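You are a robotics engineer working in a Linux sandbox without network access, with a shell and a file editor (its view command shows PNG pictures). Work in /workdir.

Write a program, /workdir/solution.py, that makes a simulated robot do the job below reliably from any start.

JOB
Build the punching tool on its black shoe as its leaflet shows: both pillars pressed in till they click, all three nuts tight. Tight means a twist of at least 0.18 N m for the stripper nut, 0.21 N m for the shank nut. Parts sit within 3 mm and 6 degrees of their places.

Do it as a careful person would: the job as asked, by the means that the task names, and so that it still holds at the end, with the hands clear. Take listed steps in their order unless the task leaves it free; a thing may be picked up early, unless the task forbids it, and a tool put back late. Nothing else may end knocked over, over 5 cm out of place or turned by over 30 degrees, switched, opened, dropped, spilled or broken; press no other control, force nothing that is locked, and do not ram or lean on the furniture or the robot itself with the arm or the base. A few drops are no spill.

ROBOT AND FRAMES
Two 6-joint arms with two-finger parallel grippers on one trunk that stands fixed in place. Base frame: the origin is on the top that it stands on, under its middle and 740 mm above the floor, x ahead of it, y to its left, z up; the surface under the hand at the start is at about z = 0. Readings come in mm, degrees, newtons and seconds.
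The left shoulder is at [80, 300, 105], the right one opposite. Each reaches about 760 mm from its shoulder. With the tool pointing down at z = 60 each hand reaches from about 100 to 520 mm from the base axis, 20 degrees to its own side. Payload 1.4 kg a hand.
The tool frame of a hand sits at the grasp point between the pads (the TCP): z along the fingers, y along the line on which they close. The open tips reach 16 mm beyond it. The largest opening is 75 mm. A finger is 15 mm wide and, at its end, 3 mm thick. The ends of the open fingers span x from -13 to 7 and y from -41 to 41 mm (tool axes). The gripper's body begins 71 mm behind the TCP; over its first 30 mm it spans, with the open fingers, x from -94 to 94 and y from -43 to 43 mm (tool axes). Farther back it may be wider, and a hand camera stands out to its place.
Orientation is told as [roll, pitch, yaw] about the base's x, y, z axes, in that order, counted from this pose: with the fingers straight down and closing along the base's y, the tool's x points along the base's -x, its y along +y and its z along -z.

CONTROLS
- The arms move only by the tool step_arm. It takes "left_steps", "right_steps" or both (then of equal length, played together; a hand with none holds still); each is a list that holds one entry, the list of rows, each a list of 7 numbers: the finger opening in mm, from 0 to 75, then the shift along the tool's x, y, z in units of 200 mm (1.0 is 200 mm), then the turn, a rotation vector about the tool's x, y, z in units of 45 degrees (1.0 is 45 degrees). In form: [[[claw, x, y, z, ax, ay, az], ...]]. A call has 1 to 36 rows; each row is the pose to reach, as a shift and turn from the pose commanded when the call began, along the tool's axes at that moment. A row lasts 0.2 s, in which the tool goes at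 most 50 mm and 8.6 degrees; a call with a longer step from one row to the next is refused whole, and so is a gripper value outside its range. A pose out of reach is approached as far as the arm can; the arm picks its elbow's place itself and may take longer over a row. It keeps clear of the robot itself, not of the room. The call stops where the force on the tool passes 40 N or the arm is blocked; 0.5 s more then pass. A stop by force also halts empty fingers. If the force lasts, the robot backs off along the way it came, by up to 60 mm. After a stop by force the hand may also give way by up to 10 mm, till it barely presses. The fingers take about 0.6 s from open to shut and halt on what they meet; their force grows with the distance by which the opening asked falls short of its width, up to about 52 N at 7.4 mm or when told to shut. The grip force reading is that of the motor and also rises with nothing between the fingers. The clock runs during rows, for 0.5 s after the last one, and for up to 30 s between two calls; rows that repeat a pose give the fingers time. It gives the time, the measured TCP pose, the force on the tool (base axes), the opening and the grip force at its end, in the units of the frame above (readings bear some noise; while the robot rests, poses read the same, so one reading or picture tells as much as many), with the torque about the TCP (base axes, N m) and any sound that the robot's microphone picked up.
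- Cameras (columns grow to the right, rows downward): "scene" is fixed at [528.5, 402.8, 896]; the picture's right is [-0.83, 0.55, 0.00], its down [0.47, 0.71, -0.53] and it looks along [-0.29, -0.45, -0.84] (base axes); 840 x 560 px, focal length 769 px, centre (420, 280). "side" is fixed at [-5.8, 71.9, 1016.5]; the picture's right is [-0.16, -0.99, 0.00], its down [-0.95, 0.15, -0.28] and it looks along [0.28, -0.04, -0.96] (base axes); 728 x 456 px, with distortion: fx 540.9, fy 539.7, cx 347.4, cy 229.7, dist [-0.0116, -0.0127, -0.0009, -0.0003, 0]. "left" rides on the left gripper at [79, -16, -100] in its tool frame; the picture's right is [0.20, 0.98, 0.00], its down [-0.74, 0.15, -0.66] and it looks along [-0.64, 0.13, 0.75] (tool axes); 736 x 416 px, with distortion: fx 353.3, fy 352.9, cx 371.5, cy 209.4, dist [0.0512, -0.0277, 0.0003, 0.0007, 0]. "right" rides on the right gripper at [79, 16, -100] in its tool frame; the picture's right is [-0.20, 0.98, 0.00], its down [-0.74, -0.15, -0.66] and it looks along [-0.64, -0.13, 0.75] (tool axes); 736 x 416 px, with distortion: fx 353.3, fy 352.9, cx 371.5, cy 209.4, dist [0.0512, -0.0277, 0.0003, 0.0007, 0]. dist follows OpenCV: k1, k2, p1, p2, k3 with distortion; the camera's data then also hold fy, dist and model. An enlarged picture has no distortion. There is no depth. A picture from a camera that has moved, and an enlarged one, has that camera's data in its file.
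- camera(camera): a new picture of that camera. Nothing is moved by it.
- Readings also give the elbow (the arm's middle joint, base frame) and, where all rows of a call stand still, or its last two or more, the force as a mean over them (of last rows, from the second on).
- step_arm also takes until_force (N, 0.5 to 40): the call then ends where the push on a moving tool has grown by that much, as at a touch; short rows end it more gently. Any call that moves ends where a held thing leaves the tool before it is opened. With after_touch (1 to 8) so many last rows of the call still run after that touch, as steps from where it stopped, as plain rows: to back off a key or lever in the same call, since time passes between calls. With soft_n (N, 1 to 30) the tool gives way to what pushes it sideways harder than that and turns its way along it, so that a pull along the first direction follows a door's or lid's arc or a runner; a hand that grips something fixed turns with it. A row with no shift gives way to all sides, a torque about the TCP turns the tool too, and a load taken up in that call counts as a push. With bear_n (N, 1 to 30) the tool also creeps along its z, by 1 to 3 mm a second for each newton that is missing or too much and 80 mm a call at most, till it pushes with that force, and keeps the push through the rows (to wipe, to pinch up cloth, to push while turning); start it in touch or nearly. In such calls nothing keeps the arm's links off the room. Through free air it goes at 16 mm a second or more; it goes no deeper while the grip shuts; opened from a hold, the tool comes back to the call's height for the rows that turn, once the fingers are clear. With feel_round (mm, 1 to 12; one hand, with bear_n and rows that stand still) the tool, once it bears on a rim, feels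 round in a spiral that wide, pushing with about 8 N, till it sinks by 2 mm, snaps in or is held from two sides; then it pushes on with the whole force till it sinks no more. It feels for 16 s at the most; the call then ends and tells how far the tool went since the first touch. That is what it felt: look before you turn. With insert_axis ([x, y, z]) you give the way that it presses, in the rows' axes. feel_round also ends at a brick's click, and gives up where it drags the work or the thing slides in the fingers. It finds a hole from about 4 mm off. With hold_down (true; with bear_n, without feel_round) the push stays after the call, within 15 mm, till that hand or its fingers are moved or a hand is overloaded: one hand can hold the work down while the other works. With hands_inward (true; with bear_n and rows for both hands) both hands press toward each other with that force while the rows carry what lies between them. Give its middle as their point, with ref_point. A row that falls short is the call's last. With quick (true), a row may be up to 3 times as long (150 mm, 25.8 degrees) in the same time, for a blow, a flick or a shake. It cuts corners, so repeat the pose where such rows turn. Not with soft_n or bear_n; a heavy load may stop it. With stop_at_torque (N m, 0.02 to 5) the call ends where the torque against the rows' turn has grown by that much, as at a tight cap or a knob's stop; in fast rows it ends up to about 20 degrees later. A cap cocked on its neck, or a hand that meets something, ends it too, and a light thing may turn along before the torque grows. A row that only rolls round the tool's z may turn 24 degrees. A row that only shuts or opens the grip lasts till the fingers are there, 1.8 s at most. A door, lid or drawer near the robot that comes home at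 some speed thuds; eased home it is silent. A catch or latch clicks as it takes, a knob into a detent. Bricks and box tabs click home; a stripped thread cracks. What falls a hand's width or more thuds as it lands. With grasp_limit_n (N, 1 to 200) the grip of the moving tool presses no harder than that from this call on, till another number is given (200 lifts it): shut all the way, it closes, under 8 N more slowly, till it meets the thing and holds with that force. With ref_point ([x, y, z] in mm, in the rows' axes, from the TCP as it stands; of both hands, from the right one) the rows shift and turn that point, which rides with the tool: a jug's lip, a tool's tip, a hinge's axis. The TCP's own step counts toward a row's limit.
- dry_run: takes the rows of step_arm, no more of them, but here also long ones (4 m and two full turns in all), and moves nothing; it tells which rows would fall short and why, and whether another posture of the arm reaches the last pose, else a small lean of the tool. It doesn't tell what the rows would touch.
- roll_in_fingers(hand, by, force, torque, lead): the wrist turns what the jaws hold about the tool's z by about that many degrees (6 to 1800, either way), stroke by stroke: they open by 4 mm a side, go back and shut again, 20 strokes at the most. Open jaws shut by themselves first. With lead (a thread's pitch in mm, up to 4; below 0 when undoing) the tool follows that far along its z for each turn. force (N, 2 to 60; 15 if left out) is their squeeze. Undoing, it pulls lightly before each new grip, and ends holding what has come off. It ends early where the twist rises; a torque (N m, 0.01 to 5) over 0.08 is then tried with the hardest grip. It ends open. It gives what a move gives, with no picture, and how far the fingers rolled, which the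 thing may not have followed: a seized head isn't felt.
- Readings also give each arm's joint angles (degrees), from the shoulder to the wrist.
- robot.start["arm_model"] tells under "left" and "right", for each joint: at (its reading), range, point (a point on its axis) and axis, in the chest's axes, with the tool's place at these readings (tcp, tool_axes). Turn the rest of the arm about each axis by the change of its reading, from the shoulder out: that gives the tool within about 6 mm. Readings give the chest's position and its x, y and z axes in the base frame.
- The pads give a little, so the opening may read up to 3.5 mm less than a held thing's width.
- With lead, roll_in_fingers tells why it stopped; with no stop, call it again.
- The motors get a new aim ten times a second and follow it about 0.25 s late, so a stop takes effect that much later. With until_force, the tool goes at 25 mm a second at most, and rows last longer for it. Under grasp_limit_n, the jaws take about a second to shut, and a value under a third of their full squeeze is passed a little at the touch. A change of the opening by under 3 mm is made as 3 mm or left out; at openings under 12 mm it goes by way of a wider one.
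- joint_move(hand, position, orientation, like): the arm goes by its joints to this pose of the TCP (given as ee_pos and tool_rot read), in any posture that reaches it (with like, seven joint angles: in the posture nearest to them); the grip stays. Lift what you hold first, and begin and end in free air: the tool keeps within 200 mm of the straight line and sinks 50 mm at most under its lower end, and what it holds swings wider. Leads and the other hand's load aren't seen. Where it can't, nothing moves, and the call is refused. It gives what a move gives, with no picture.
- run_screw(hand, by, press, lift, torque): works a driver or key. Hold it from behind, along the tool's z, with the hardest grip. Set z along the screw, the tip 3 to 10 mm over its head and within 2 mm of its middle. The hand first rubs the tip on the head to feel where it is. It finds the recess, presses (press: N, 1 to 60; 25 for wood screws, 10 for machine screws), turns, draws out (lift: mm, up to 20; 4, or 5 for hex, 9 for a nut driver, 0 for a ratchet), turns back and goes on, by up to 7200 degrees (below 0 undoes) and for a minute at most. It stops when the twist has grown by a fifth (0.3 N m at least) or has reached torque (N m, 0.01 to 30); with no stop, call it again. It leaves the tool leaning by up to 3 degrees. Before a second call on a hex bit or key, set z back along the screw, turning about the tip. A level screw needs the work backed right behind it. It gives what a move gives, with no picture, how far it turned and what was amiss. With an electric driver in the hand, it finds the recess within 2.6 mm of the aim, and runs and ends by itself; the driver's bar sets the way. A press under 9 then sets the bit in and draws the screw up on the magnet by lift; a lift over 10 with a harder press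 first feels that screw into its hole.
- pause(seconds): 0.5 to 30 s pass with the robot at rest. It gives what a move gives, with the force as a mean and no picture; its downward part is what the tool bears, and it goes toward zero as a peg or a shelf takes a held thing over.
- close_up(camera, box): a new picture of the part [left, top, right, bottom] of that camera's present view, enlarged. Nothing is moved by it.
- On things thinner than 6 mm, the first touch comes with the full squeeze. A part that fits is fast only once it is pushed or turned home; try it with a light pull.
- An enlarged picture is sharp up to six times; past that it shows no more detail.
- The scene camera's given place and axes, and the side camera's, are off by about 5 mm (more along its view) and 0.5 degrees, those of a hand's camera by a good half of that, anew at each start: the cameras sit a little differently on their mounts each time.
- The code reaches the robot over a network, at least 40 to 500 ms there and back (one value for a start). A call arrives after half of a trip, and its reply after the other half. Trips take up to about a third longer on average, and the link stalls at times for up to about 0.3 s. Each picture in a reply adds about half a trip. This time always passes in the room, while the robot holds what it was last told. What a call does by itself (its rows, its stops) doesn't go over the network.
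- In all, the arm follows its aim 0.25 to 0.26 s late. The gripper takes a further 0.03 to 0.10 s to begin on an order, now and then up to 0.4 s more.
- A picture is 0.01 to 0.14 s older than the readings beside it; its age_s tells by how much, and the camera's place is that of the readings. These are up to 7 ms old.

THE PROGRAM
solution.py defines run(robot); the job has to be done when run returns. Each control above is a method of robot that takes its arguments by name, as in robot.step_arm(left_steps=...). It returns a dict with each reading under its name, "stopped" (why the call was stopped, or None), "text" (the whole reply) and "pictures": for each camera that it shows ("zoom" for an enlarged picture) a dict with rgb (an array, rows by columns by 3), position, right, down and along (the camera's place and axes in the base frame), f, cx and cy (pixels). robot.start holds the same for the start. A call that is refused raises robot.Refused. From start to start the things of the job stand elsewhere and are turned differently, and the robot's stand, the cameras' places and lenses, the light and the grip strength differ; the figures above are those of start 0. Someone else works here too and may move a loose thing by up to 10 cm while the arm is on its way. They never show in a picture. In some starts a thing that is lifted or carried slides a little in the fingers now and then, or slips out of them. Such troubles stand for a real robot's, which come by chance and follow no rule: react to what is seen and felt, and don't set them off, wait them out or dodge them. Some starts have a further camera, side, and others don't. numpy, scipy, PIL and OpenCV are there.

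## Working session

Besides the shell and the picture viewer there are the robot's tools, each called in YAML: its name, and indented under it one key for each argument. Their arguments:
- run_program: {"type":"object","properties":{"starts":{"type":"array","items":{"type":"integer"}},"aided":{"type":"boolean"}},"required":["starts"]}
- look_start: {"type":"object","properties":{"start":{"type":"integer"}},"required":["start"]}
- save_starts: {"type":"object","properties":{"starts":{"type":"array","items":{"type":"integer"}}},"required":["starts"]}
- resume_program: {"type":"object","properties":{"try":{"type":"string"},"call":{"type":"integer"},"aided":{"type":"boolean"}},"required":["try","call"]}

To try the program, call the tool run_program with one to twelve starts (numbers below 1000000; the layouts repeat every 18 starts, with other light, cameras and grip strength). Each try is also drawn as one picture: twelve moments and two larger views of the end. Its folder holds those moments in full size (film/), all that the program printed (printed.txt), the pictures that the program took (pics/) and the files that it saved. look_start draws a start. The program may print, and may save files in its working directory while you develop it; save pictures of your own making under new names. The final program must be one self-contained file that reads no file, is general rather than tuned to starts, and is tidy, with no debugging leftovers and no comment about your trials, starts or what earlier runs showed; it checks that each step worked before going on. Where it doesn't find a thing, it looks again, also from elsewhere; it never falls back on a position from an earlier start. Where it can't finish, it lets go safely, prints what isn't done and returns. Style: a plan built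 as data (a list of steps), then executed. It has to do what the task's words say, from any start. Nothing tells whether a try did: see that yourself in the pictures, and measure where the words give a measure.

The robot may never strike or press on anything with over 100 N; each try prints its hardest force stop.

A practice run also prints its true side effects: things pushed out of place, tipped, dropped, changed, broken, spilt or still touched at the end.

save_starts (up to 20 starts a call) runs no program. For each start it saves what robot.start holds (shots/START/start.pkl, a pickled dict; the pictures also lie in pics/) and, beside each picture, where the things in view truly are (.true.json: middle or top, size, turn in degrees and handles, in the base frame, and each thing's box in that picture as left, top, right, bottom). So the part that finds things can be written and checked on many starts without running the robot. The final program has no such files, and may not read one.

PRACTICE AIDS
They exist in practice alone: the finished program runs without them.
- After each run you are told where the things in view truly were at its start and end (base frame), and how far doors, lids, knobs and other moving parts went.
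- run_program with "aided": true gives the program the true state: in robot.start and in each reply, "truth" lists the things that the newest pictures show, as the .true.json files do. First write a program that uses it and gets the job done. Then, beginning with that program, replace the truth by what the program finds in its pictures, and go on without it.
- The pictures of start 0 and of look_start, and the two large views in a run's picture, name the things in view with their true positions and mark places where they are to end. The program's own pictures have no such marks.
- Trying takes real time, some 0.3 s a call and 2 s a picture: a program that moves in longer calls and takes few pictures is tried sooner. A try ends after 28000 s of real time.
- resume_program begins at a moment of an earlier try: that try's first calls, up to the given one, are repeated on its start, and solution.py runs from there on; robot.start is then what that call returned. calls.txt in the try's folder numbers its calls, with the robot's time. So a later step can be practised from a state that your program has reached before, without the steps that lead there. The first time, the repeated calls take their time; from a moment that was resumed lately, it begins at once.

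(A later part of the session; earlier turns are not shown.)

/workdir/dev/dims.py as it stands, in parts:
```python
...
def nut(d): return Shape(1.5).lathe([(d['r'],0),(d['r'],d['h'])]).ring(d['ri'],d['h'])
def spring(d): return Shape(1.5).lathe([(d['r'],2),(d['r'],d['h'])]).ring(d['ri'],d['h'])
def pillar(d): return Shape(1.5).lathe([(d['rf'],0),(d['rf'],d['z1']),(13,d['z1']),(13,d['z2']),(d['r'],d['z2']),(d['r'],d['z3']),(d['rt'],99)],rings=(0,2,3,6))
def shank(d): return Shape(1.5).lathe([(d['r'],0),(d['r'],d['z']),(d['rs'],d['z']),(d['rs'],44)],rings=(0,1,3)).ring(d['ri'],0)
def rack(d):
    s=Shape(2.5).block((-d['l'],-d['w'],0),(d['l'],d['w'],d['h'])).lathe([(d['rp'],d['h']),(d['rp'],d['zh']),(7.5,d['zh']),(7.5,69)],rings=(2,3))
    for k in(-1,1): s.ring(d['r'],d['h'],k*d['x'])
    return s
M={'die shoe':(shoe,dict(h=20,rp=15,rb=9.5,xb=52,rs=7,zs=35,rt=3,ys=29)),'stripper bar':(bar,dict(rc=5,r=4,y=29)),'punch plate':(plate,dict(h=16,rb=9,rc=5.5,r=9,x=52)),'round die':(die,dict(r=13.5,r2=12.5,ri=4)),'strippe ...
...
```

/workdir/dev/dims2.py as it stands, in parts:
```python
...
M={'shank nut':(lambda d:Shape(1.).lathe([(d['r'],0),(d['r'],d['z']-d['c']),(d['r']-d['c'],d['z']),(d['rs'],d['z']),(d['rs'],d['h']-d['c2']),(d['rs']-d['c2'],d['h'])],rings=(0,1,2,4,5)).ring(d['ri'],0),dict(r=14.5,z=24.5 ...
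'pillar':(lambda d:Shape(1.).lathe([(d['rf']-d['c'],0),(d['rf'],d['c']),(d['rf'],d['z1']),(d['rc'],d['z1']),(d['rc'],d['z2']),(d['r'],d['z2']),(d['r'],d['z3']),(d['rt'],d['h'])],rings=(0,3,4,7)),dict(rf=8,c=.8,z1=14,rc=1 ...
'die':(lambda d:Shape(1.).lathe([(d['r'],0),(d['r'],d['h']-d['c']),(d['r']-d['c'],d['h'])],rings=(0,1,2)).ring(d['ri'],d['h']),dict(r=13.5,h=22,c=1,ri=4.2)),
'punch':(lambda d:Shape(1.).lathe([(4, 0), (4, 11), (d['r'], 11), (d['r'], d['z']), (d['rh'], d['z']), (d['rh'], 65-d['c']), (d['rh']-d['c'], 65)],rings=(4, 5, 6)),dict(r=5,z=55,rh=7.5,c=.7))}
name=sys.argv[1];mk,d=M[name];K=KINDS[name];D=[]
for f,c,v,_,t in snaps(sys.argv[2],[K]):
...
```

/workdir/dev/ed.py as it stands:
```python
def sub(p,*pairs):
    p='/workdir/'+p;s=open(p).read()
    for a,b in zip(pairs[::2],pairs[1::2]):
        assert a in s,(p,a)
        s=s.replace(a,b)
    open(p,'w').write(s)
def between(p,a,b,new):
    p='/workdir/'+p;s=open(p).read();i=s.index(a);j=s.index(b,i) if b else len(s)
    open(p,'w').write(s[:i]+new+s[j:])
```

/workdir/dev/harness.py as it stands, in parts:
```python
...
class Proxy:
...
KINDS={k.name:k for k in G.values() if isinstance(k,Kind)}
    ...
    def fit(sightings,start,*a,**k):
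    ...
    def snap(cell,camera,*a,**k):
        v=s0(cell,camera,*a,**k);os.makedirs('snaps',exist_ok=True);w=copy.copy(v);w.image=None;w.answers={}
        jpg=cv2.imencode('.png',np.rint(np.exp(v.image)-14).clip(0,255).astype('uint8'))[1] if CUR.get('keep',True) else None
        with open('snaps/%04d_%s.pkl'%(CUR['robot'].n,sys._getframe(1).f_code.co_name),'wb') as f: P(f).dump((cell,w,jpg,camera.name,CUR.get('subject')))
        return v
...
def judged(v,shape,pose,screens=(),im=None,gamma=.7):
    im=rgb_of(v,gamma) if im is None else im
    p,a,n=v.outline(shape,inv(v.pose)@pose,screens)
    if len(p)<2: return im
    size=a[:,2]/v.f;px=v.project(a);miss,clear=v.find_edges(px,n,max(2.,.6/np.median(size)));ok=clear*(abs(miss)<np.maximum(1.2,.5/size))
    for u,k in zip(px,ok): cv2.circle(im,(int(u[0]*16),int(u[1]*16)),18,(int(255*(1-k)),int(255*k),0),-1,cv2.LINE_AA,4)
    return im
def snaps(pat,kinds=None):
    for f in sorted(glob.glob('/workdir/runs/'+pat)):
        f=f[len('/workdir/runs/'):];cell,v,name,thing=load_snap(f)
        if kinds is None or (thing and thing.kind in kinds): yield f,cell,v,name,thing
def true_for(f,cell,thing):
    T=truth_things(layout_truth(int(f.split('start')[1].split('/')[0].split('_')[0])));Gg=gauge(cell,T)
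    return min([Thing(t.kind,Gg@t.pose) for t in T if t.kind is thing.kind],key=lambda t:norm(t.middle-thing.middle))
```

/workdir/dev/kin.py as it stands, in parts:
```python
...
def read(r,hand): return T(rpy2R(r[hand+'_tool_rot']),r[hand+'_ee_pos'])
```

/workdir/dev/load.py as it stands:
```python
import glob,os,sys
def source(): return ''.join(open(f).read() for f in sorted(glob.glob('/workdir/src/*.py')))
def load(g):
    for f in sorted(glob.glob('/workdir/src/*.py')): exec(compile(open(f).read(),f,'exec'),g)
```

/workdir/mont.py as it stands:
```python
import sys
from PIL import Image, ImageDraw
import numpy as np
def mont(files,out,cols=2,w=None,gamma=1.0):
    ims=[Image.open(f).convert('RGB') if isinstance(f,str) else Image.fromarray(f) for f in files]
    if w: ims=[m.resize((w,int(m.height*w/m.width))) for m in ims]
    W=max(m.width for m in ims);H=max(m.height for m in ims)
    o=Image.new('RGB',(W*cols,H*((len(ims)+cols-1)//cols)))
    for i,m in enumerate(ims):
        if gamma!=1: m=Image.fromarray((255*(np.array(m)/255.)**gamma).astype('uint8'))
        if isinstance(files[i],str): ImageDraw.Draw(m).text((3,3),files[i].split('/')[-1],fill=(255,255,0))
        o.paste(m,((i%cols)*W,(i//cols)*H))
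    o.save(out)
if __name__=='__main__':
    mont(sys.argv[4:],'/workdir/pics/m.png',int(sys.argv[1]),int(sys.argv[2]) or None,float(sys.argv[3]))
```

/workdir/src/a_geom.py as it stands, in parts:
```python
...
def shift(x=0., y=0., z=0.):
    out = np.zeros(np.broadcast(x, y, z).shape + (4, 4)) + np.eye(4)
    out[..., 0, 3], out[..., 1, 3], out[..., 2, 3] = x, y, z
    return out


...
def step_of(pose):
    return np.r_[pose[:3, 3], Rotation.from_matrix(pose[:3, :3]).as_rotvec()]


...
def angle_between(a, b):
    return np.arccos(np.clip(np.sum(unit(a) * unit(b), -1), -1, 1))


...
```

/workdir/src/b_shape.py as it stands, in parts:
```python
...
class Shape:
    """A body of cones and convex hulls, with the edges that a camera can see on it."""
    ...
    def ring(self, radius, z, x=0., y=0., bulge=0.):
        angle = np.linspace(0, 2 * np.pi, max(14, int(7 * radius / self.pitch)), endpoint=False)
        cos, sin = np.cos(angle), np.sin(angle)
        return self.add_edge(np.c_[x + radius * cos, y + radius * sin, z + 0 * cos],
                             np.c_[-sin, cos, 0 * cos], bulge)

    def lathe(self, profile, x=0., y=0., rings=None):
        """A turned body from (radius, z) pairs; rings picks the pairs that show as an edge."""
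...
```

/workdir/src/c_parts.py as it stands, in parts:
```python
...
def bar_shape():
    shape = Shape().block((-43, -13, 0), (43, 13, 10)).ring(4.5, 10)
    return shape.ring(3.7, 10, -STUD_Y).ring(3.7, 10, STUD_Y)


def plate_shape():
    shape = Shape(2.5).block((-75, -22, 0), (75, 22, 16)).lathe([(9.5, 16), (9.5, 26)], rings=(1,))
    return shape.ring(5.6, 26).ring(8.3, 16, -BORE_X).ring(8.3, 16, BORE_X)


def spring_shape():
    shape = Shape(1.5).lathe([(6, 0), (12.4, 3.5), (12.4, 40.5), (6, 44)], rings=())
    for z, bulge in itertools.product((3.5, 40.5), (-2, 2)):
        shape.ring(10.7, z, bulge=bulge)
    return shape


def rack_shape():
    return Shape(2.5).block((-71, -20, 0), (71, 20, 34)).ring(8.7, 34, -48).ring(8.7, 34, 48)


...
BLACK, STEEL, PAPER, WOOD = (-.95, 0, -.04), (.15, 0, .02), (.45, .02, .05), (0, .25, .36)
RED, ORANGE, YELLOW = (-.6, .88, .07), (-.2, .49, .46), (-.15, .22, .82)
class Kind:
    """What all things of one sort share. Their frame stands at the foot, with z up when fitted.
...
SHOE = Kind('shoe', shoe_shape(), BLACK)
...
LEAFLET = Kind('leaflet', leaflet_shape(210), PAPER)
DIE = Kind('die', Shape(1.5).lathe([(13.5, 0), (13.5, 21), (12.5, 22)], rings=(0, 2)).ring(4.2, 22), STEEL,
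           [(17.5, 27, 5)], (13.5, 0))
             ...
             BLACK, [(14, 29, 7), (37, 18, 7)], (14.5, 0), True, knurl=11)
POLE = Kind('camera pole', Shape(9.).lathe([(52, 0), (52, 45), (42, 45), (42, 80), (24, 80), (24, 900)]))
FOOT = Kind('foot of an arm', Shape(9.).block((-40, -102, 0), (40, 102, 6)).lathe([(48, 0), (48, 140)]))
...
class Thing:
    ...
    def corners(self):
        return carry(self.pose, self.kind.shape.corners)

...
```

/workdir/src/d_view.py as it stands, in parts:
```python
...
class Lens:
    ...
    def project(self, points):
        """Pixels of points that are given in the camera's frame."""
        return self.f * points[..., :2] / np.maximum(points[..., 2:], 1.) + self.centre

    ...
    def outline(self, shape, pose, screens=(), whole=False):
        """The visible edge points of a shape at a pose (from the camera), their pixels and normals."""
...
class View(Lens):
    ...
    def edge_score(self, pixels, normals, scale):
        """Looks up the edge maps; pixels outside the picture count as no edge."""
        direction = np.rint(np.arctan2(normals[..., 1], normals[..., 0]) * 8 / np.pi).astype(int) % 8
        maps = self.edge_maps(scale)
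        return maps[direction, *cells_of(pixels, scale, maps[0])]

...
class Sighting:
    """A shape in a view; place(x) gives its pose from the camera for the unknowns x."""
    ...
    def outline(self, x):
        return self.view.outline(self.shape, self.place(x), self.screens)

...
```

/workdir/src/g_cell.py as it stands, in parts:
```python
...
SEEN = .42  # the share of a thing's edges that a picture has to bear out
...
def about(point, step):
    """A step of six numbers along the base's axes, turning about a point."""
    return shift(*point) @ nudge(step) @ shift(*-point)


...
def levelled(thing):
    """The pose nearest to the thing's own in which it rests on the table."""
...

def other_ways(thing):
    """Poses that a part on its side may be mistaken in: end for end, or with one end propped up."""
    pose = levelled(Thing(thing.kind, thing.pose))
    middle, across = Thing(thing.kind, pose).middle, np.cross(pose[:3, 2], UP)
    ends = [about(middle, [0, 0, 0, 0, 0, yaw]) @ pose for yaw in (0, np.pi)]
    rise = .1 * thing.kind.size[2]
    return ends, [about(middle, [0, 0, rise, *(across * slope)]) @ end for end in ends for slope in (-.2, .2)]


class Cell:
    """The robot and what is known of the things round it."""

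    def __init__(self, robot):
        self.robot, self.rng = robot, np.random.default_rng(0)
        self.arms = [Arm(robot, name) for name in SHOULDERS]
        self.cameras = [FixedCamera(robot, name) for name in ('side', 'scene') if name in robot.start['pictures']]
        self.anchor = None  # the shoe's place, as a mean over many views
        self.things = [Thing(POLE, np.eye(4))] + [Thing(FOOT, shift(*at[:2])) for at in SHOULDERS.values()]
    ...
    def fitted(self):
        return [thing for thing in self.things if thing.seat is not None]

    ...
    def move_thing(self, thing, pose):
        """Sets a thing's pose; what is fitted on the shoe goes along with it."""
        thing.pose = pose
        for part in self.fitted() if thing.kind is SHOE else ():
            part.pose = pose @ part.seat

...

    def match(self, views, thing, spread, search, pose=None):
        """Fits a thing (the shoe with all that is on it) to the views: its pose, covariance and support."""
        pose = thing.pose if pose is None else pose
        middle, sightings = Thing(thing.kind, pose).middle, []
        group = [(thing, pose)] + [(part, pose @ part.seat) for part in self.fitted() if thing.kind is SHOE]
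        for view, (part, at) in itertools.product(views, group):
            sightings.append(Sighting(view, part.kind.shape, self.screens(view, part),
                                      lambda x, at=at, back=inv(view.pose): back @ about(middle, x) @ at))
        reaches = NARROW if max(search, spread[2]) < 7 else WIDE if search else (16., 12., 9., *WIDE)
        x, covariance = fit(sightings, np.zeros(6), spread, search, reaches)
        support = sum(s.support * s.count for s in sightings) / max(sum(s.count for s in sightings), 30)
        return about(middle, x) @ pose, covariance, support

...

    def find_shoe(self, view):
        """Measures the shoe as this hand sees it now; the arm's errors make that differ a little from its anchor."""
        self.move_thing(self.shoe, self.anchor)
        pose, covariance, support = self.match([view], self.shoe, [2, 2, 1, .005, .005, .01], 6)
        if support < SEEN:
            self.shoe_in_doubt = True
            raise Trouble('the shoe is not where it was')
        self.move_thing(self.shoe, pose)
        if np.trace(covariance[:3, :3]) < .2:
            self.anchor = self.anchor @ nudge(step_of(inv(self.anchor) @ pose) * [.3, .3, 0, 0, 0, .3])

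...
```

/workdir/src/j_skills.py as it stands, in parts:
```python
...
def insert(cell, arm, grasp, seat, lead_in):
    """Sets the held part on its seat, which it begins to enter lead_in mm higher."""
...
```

View /workdir/pics/m.png

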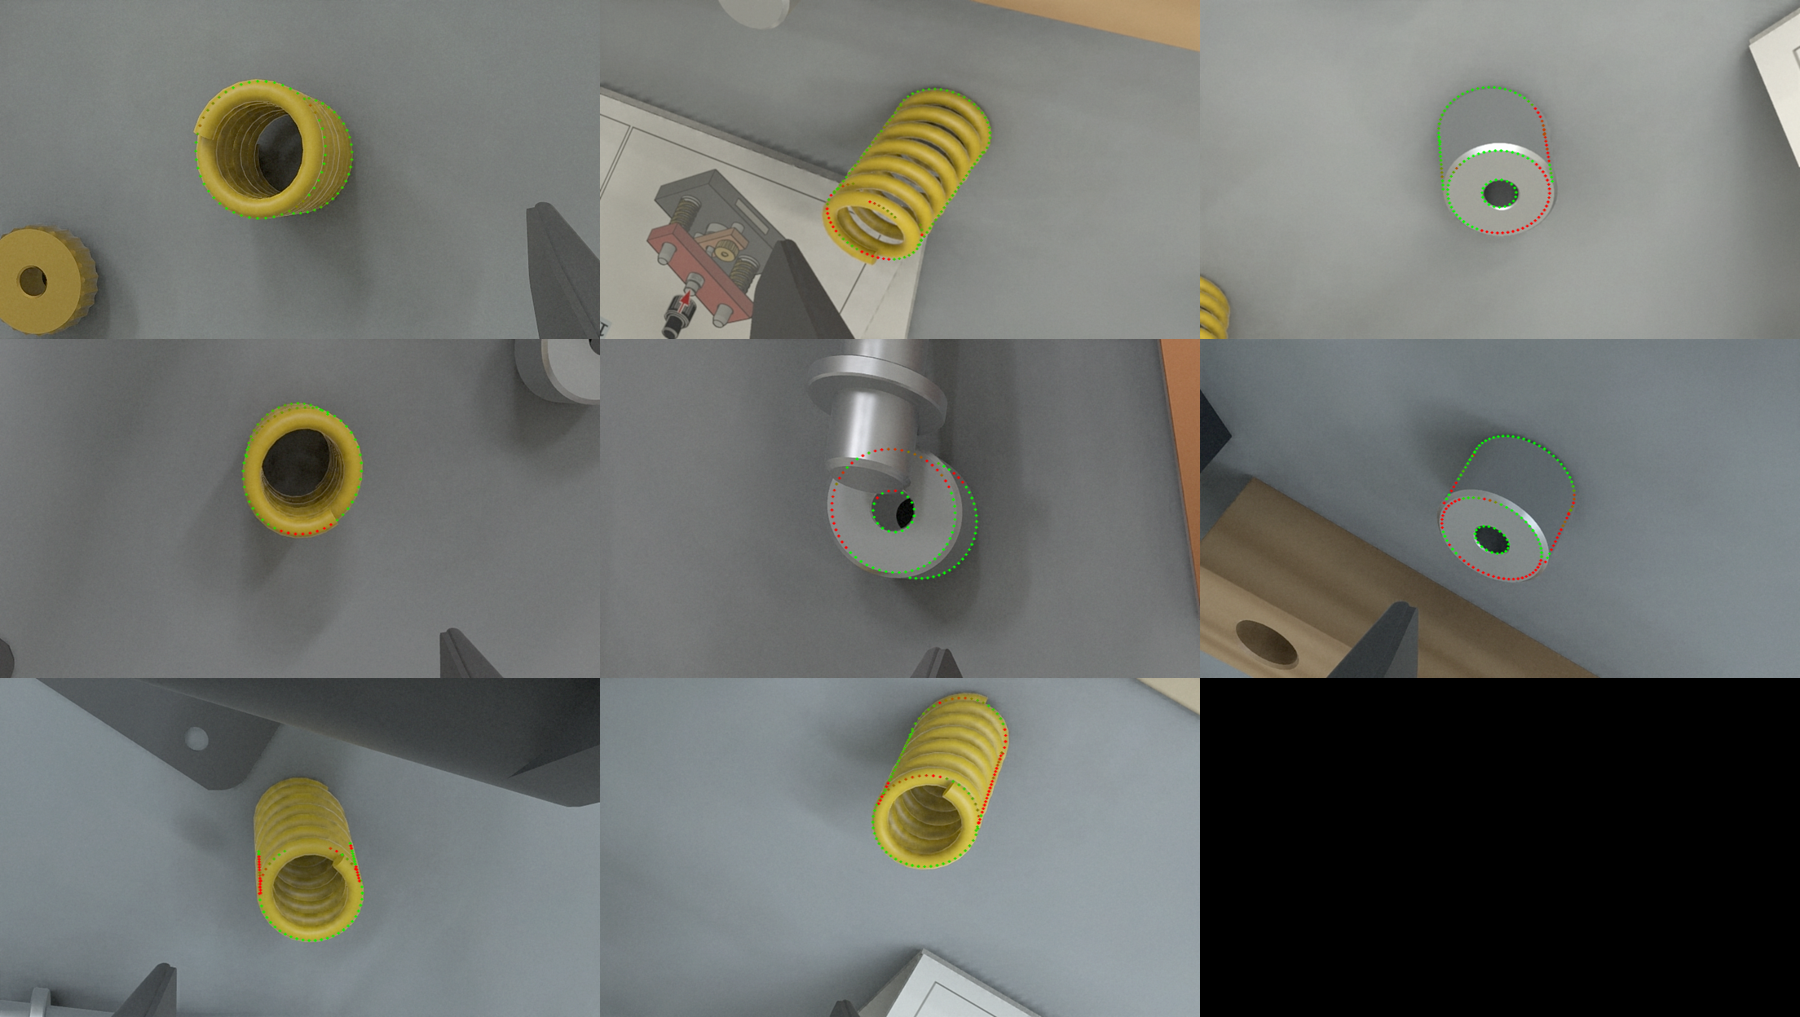

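```bash
cd /workdir; cat > dev/dims3.py <<'EOF'
import re
s=open('/workdir/dev/dims2.py').read()
s=s.replace("name=sys.argv[1]","""def spring(d):
    s=Shape(1.).lathe([(d['r'],3.5),(d['r'],d['z']-.2)],rings=())
    for z,b in itertools.product((d['z0'],d['z']),(-d['b'],d['b'])): s.ring(d['m'],z,bulge=b)
    return s
M['spring']=(spring,dict(r=12.4,z=40.5,z0=3.5,b=2,m=10.7))
M['stripper nut']=(lambda d:Shape(1.).lathe([(d['r'],d['z0']),(d['r'],d['h'])],rings=(0,)).ring(d['r2'],d['h']).ring(d['ri'],d['h']),dict(r=12.4,z0=4,h=14,ri=3.4,r2=12.4))
name=sys.argv[1]""").replace("s>.55","s>.5")
exec(s)
EOF
cd dev; export OMP_NUM_THREADS=1; python dims3.py spring '026_*/snaps/*look_at*' & python dims3.py 'stripper nut' '026_*/snaps/*look_at*'; wait; python -c "
import json,glob
seen=set()
for f in glob.glob('/workdir/shots/0/pics/*.true.json'):
    for t in json.load(open(f))['things']:
        if t['name'] not in seen: seen.add(t['name']);print(t['name'],t['size'],t.get('tilt'),t['foot_top_z'])"
```

```text
5 0.7056541553953302
stripper nut 0.7635090140785692 {'r': 12.9, 'z0': 4.375, 'h': 13.75, 'ri': 3.9, 'r2': 12.4}
5 0.5012214039959748
spring 0.6157496628528574 {'r': 13.025, 'z': 41.25, 'z0': 3.5, 'b': 2, 'm': 10.825}
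die shoe [150.0, 90.0, 55.0] 0 [0.0, 55.0]
die spring [25.0, 25.0, 44.0] 0 [0.0, 44.0]
round die [27.0, 27.0, 22.0] 0 [0.0, 22.0]
stripper bar [26.0, 86.0, 10.0] 0 [0.0, 10.0]
punch plate [150.0, 44.0, 26.0] 0 [0.0, 26.0]
round punch [15.0, 15.0, 65.0] 0 [4.0, 69.0]
guide pillar [26.0, 26.0, 99.0] 94 [-5.0, 27.0]
stripper nut [25.0, 25.0, 14.0] 0 [0.0, 14.0]
shank nut [29.0, 29.0, 44.0] 90 [0.0, 29.0]
round stone [18.0, 18.0, 13.0] 0 [3.0, 16.0]
hexagon stone [16.0, 14.0, 12.0] 0 [3.0, 15.0]
necklace leaflet [420.0, 193.0, 265.0] 0 [0.0, 265.0]
```

```bash
cd /workdir; python - <<'EOF'
import sys;sys.path.insert(0,'/workdir/dev')
from ed import *
between('src/c_parts.py','def spring_shape','def rack_shape','''def spring_shape():
    shape = Shape(1.5).lathe([(13, 3.5), (13, 41)], rings=())
    shape.corners[:, 2] = np.repeat([0, 44], 4)
    for z, bulge in itertools.product((3.5, 41.2), (-2, 2)):
        shape.ring(10.85, z, bulge=bulge)
    return shape


''')
between('src/c_parts.py',"DIE = Kind(","POLE = Kind(",'''DIE = Kind('die', Shape(1.5).lathe([(14, 0), (14, 21), (13, 22)]).ring(4.2, 22), STEEL, [(17.5, 27, 5)], (13.5, 0))
BAR = Kind('stripper bar', bar_shape(), ORANGE, [(5.5, 26, 4)])
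NUT = Kind('stripper nut', Shape(1.5).lathe([(12.9, 4.3), (12.9, 13.5), (12.4, 14)], rings=(0, 2)).ring(3.9, 14),
           YELLOW, [(8, 25, 5)], knurl=4.5)
PILLAR = Kind('pillar', Shape(1.5).lathe([(8, 0), (8, 14), (12.8, 14), (12.8, 18), (8, 18), (8, 92.5), (5.5, 99)],
                                         rings=(0, 2, 3, 6)),
              STEEL, [(48, 16, 7), (62, 16, 7), (78, 16, 7)], (14.2, 3.8), lies=True)
SPRING = Kind('spring', spring_shape(), YELLOW, [(28, 25, 7)], (12.5, 0))
PLATE = Kind('punch plate', plate_shape(), RED, [(7.5, 44, 5.5)])
PUNCH = Kind('punch', Shape(1.).lathe([(4, 0), (4, 11), (5, 11), (5, 55), (7.5, 55), (7.5, 64.2), (6.7, 65)],
                                      rings=(4, 5, 6)), STEEL, [(61, 15, 4.5)], (4, -3.6), foot=4, drop=2)
SHANK = Kind('shank nut', Shape(1.5).lathe([(15, 0), (15, 23), (13.5, 24.5), (9.5, 24.5), (9.5, 43.2), (8.5, 44.2)],
                                           rings=(0, 1, 2, 4, 5)).ring(11.2, 0),
             BLACK, [(14, 29, 7), (37, 18, 7)], (14.5, 0), lies=True, knurl=11)
''')
between('src/g_cell.py','def other_ways','class Cell','''def ways_to_rest(thing, sway):
    """Poses that a thing may truly be in, turned by up to sway, each with the point that it is propped about.

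    A part on its side may lie end for end, and a long one may have one end propped up on a neighbour.
    """
    kind, pose = thing.kind, levelled(Thing(thing.kind, thing.pose))
    middle = Thing(kind, pose).middle
    steps = int(sway * kind.size.max() / 5) * (not (thing.upright and kind.round))
    yaws = np.linspace(-sway, sway, 2 * steps + 1) * (steps > 0)
    if thing.upright:
        pose = levelled(thing)
        return [(about(middle, [0, 0, 0, 0, 0, yaw]) @ pose, thing.middle if thing.propped else None) for yaw in yaws]
    ways = []
    for yaw in np.r_[yaws, yaws + np.pi]:
        flat = about(middle, [0, 0, 0, 0, 0, yaw]) @ pose
        ways.append((flat, None))
        for sign in (-1, 1) if kind.size[2] > 60 else ():
            end = middle + sign * flat[:3, 2] * kind.size[2] / 2
            ways.append((about(end, np.r_[0, 0, 0, .22 * sign * np.cross(UP, flat[:3, 2])]) @ flat, end))
    return ways


''')
between('src/g_cell.py','    def match(','    def find_shoe','''    def match(self, views, thing, spread, search, pose=None, pivot=None):
        """Fits a thing (the shoe with all that is on it) to the views: its pose, covariance and support."""
        pose = thing.pose if pose is None else pose
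        pivot, sightings = Thing(thing.kind, pose).middle if pivot is None else pivot, []
        group = [(thing, pose)] + [(part, pose @ part.seat) for part in self.fitted() if thing.kind is SHOE]
        for view, (part, at) in itertools.product(views, group):
            sightings.append(Sighting(view, part.kind.shape, self.screens(view, part),
                                      lambda x, at=at, back=inv(view.pose): back @ about(pivot, x) @ at))
        reaches = NARROW if max(search, spread[2]) < 7 else WIDE if search else (16., 12., 9., *WIDE)
        x, covariance = fit(sightings, np.zeros(6), spread, search, reaches)
        support = sum(s.support * s.count for s in sightings) / max(sum(s.count for s in sightings), 30)
        return about(pivot, x) @ pose, covariance, support

    def settle(self, view, thing, doubt):
        """Fits a resting thing, known within doubt mm, from its few likeliest poses: support, pose and propped."""
        back, screens, starts, fits = inv(view.pose), self.screens(view, thing), [], []
        steps = np.arange(-doubt, doubt + .1, 1.5)
        slides = np.stack(np.meshgrid(steps, steps, 0.), -1).reshape(-1, 3)
        scale = max(2, round(1.3 * view.f / norm(thing.middle - view.pose[:3, 3])))
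        for pose, pivot in ways_to_rest(thing, doubt / 50):
            _, points, normals = view.outline(thing.kind.shape, back @ pose, screens)
            pixels = view.project(points[::2] + (slides @ back[:3, :3].T)[:, None])
            scores = view.edge_score(pixels, normals[::2], scale).sum(1) / (len(points) + 40)
            starts += [(scores[k], slides[k], pose, pivot) for k in np.argsort(-scores)[:3]]
        starts.sort(key=lambda start: -start[0])
        level = [start for start in starts if start[3] is None]
        for _, slide, pose, pivot in level[:5] + [start for start in starts if start[3] is not None][:4]:
            propped = pivot is not None
            spread = [3, 3, 4 if propped and thing.upright else .8, *[.07 if propped else .012] * 2, .05]
            pose, _, support = self.match([view], thing, spread, 0, shift(*slide) @ pose,
                                          pivot + slide if propped else None)
            raised = Thing(thing.kind, pose).middle[2] - Thing(thing.kind, levelled(Thing(thing.kind, pose))).middle[2]
            fits.append((support - .08 * propped, pose, propped and raised > 4))
        return max(fits, key=lambda fit: fit[0])

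    def look_at(self, arm, thing, doubt, enough=SEEN):
        """Measures anew where a thing rests, which is known within doubt mm. Tells whether it is there."""
        support, pose, propped = self.settle(self.snap(arm, thing.corners, doubt + 4), thing, doubt)
        if support > enough:
            thing.propped = propped
            self.move_thing(thing, pose)
        return support > enough

''')
EOF
cat > dev/t12.py <<'EOF'
from harness import *
ims=[]
for f,c,v,name,t in snaps(sys.argv[1],[KINDS[k] for k in sys.argv[2].split(',')] if len(sys.argv)>2 else None):
    tr=true_for(f,c,t);t0=time.time();s,pose,pr=c.settle(v,t,16)
    print(f[4:-12],t.kind.name[-7:],round(s,2),Thing(t.kind,pose).middle-tr.middle,'a%d'%(angle_between(pose[:3,2],tr.pose[:3,2])/DEG),'P'*int(pr),'%.1fs'%(time.time()-t0));ims.append(judged(v,t.kind.shape,pose,c.screens(v,t)))
mont(ims[:12],'/workdir/pics/m.png',4,450)
EOF
cd dev; OMP_NUM_THREADS=1 python t12.py '026_*/snaps/*look_at*'
```

```text
start27/snaps/0069 ank nut 0.94 [ 1.44 -5.81  1.03] a0  0.2s
start27/snaps/0071 per nut 0.82 [ 1.45 -1.97 -0.35] a0  0.1s
start27/snaps/0073 h plate 0.84 [-0.93 -1.69  0.14] a0  0.3s
start27/snaps/0075 per bar 0.85 [ 2.28 -1.39 -0.09] a0  0.2s
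start27/snaps/0077 per nut 0.84 [ 0.52  0.72 -0.23] a0  0.1s
start27/snaps/0079 spring 0.79 [-0.93 -0.52  0.08] a0  0.1s
start27/snaps/0082 rack 0.74 [0.66 3.75 0.02] a0  0.3s
start27/snaps/0084 punch 0.92 [0.7  1.23 0.2 ] a0  0.1s
start27/snaps/0086 pillar 0.79 [-1.5  -0.56  0.21] a0  0.7s
start27/snaps/0088 spring 0.6 [2.22 0.9  0.21] a0  0.1s
start27/snaps/0090 pillar 0.8 [0.77 4.22 0.3 ] a0  0.6s
start27/snaps/0092 die 0.89 [-0.03  3.6   0.39] a0  0.1s
start32/snaps/0075 per nut 0.78 [ 0.66 -3.24 -0.09] a0  0.1s
start32/snaps/0077 pillar 0.47 [ 415.05 -275.69    0.02] a106  0.6s
start32/snaps/0079 pillar 0.37 [ 419.44 -294.05    0.06] a68  0.6s
start32/snaps/0081 h plate 0.87 [ 1.69  0.02 -0.37] a0  0.3s
start32/snaps/0083 ank nut 0.92 [ 0.05 -1.17 -0.15] a0  0.2s
start32/snaps/0085 spring 0.72 [-1.83 -0.02  0.03] a0  0.1s
start32/snaps/0087 die 0.79 [-0.5   0.96  0.27] a0  0.1s
start32/snaps/0089 per bar 0.7 [-0.68  1.69 -0.07] a0  0.2s
start34/snaps/0071 per nut 0.88 [ 0.91 -0.54 -0.47] a0  0.1s
start34/snaps/0073 per nut 0.88 [ 3.31 -2.05 -0.14] a0  0.1s
start34/snaps/0075 h plate 0.78 [-2.08 -0.24 -0.17] a0  0.2s
start34/snaps/0077 ank nut 0.92 [-2.72  0.18  0.49] a0  0.2s
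start34/snaps/0079 per bar 0.88 [-0.28  0.16 -0.42] a0  0.1s
start34/snaps/0082 pillar 0.84 [-0.53  4.93 -0.16] a0  0.7s
start34/snaps/0084 pillar 0.77 [1.34 4.47 0.13] a0  0.7s
start34/snaps/0086 pillar 0.75 [-0.21  0.31  0.32] a0  0.7s
start34/snaps/0088 die 0.92 [-0.49 -0.16  0.42] a0  0.1s
start34/snaps/0090 rack 0.75 [-0.94  4.59 -0.36] a0  0.3s
start34/snaps/0092 punch 0.89 [0.51 2.55 0.2 ] a0  0.1s
start34/snaps/0094 spring 0.75 [ 1.39 -0.85  0.3 ] a0  0.1s
start34/snaps/0096 spring 0.76 [ 0.17  5.07 -0.15] a0  0.1s
```

```bash
cd /workdir/dev; cat > t13.py <<'EOF'
from harness import *
for f,c,v,name,t in snaps(sys.argv[1],[PLATE,BAR,RACK,PILLAR,SHANK]):
    s,pose,pr=c.settle(v,t,16)
    if s<.6: continue
    p2,C,s2=c.match([v],t,[3,3,5,.04,.04,.03],0,pose);L=Thing(t.kind,levelled(Thing(t.kind,pose)))
    print(f[4:-12],name,t.kind.name[-7:],L.middle[:2].astype(int),round(s,2),round(s2,2),'dz %.1f +-%.1f'%(Thing(t.kind,p2).middle[2]-L.middle[2],C[2,2]**.5),'tilt',np.degrees(step_of(p2@inv(L.pose))[3:5]).round(1))
EOF
OMP_NUM_THREADS=1 python t13.py '026_*/snaps/*look_at*'
```

```text
start27/snaps/0069 right ank nut [ 260 -441] 0.94 0.92 dz 2.5 +-0.6 tilt [-0.4  0. ]
start27/snaps/0073 right h plate [ 184 -193] 0.84 0.84 dz 0.1 +-0.4 tilt [-0.9 -0.5]
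start27/snaps/0075 right per bar [ 336 -183] 0.85 0.87 dz -0.7 +-0.7 tilt [-1.3 -0.7]
start27/snaps/0082 left rack [345 152] 0.74 0.69 dz 1.4 +-0.6 tilt [-1.3 -0.7]
start27/snaps/0086 left pillar [162 153] 0.79 0.79 dz 2.7 +-1.3 tilt [ 0.5 -0.5]
start27/snaps/0090 left pillar [352 267] 0.8 0.82 dz 1.4 +-0.9 tilt [ 0. -0.]
start32/snaps/0081 right h plate [ 377 -230] 0.87 0.89 dz -1.1 +-0.7 tilt [-0.  -0.7]
start32/snaps/0083 right ank nut [ 259 -198] 0.92 0.91 dz -0.4 +-0.7 tilt [-0.2  0.3]
start32/snaps/0089 right per bar [219 -14] 0.7 0.7 dz -0.1 +-0.9 tilt [-0.4  0.4]
start34/snaps/0075 right h plate [ 143 -146] 0.78 0.81 dz -0.2 +-0.8 tilt [-0.9 -0.2]
start34/snaps/0077 right ank nut [ -1 -97] 0.92 0.91 dz 1.2 +-0.7 tilt [-0.1  0. ]
start34/snaps/0079 right per bar [210 -45] 0.88 0.89 dz -1.2 +-0.8 tilt [ 0.3 -0.4]
start34/snaps/0082 left pillar [170  84] 0.84 0.84 dz -0.7 +-1.3 tilt [0.4 0. ]
start34/snaps/0084 left pillar [121 128] 0.77 0.79 dz 0.1 +-1.5 tilt [ 0.2 -0.4]
start34/snaps/0086 left pillar [119 124] 0.75 0.75 dz 1.8 +-1.2 tilt [-0.  0.]
start34/snaps/0090 left rack [356 148] 0.75 0.76 dz -0.1 +-0.6 tilt [ 1.7 -0.8]
```

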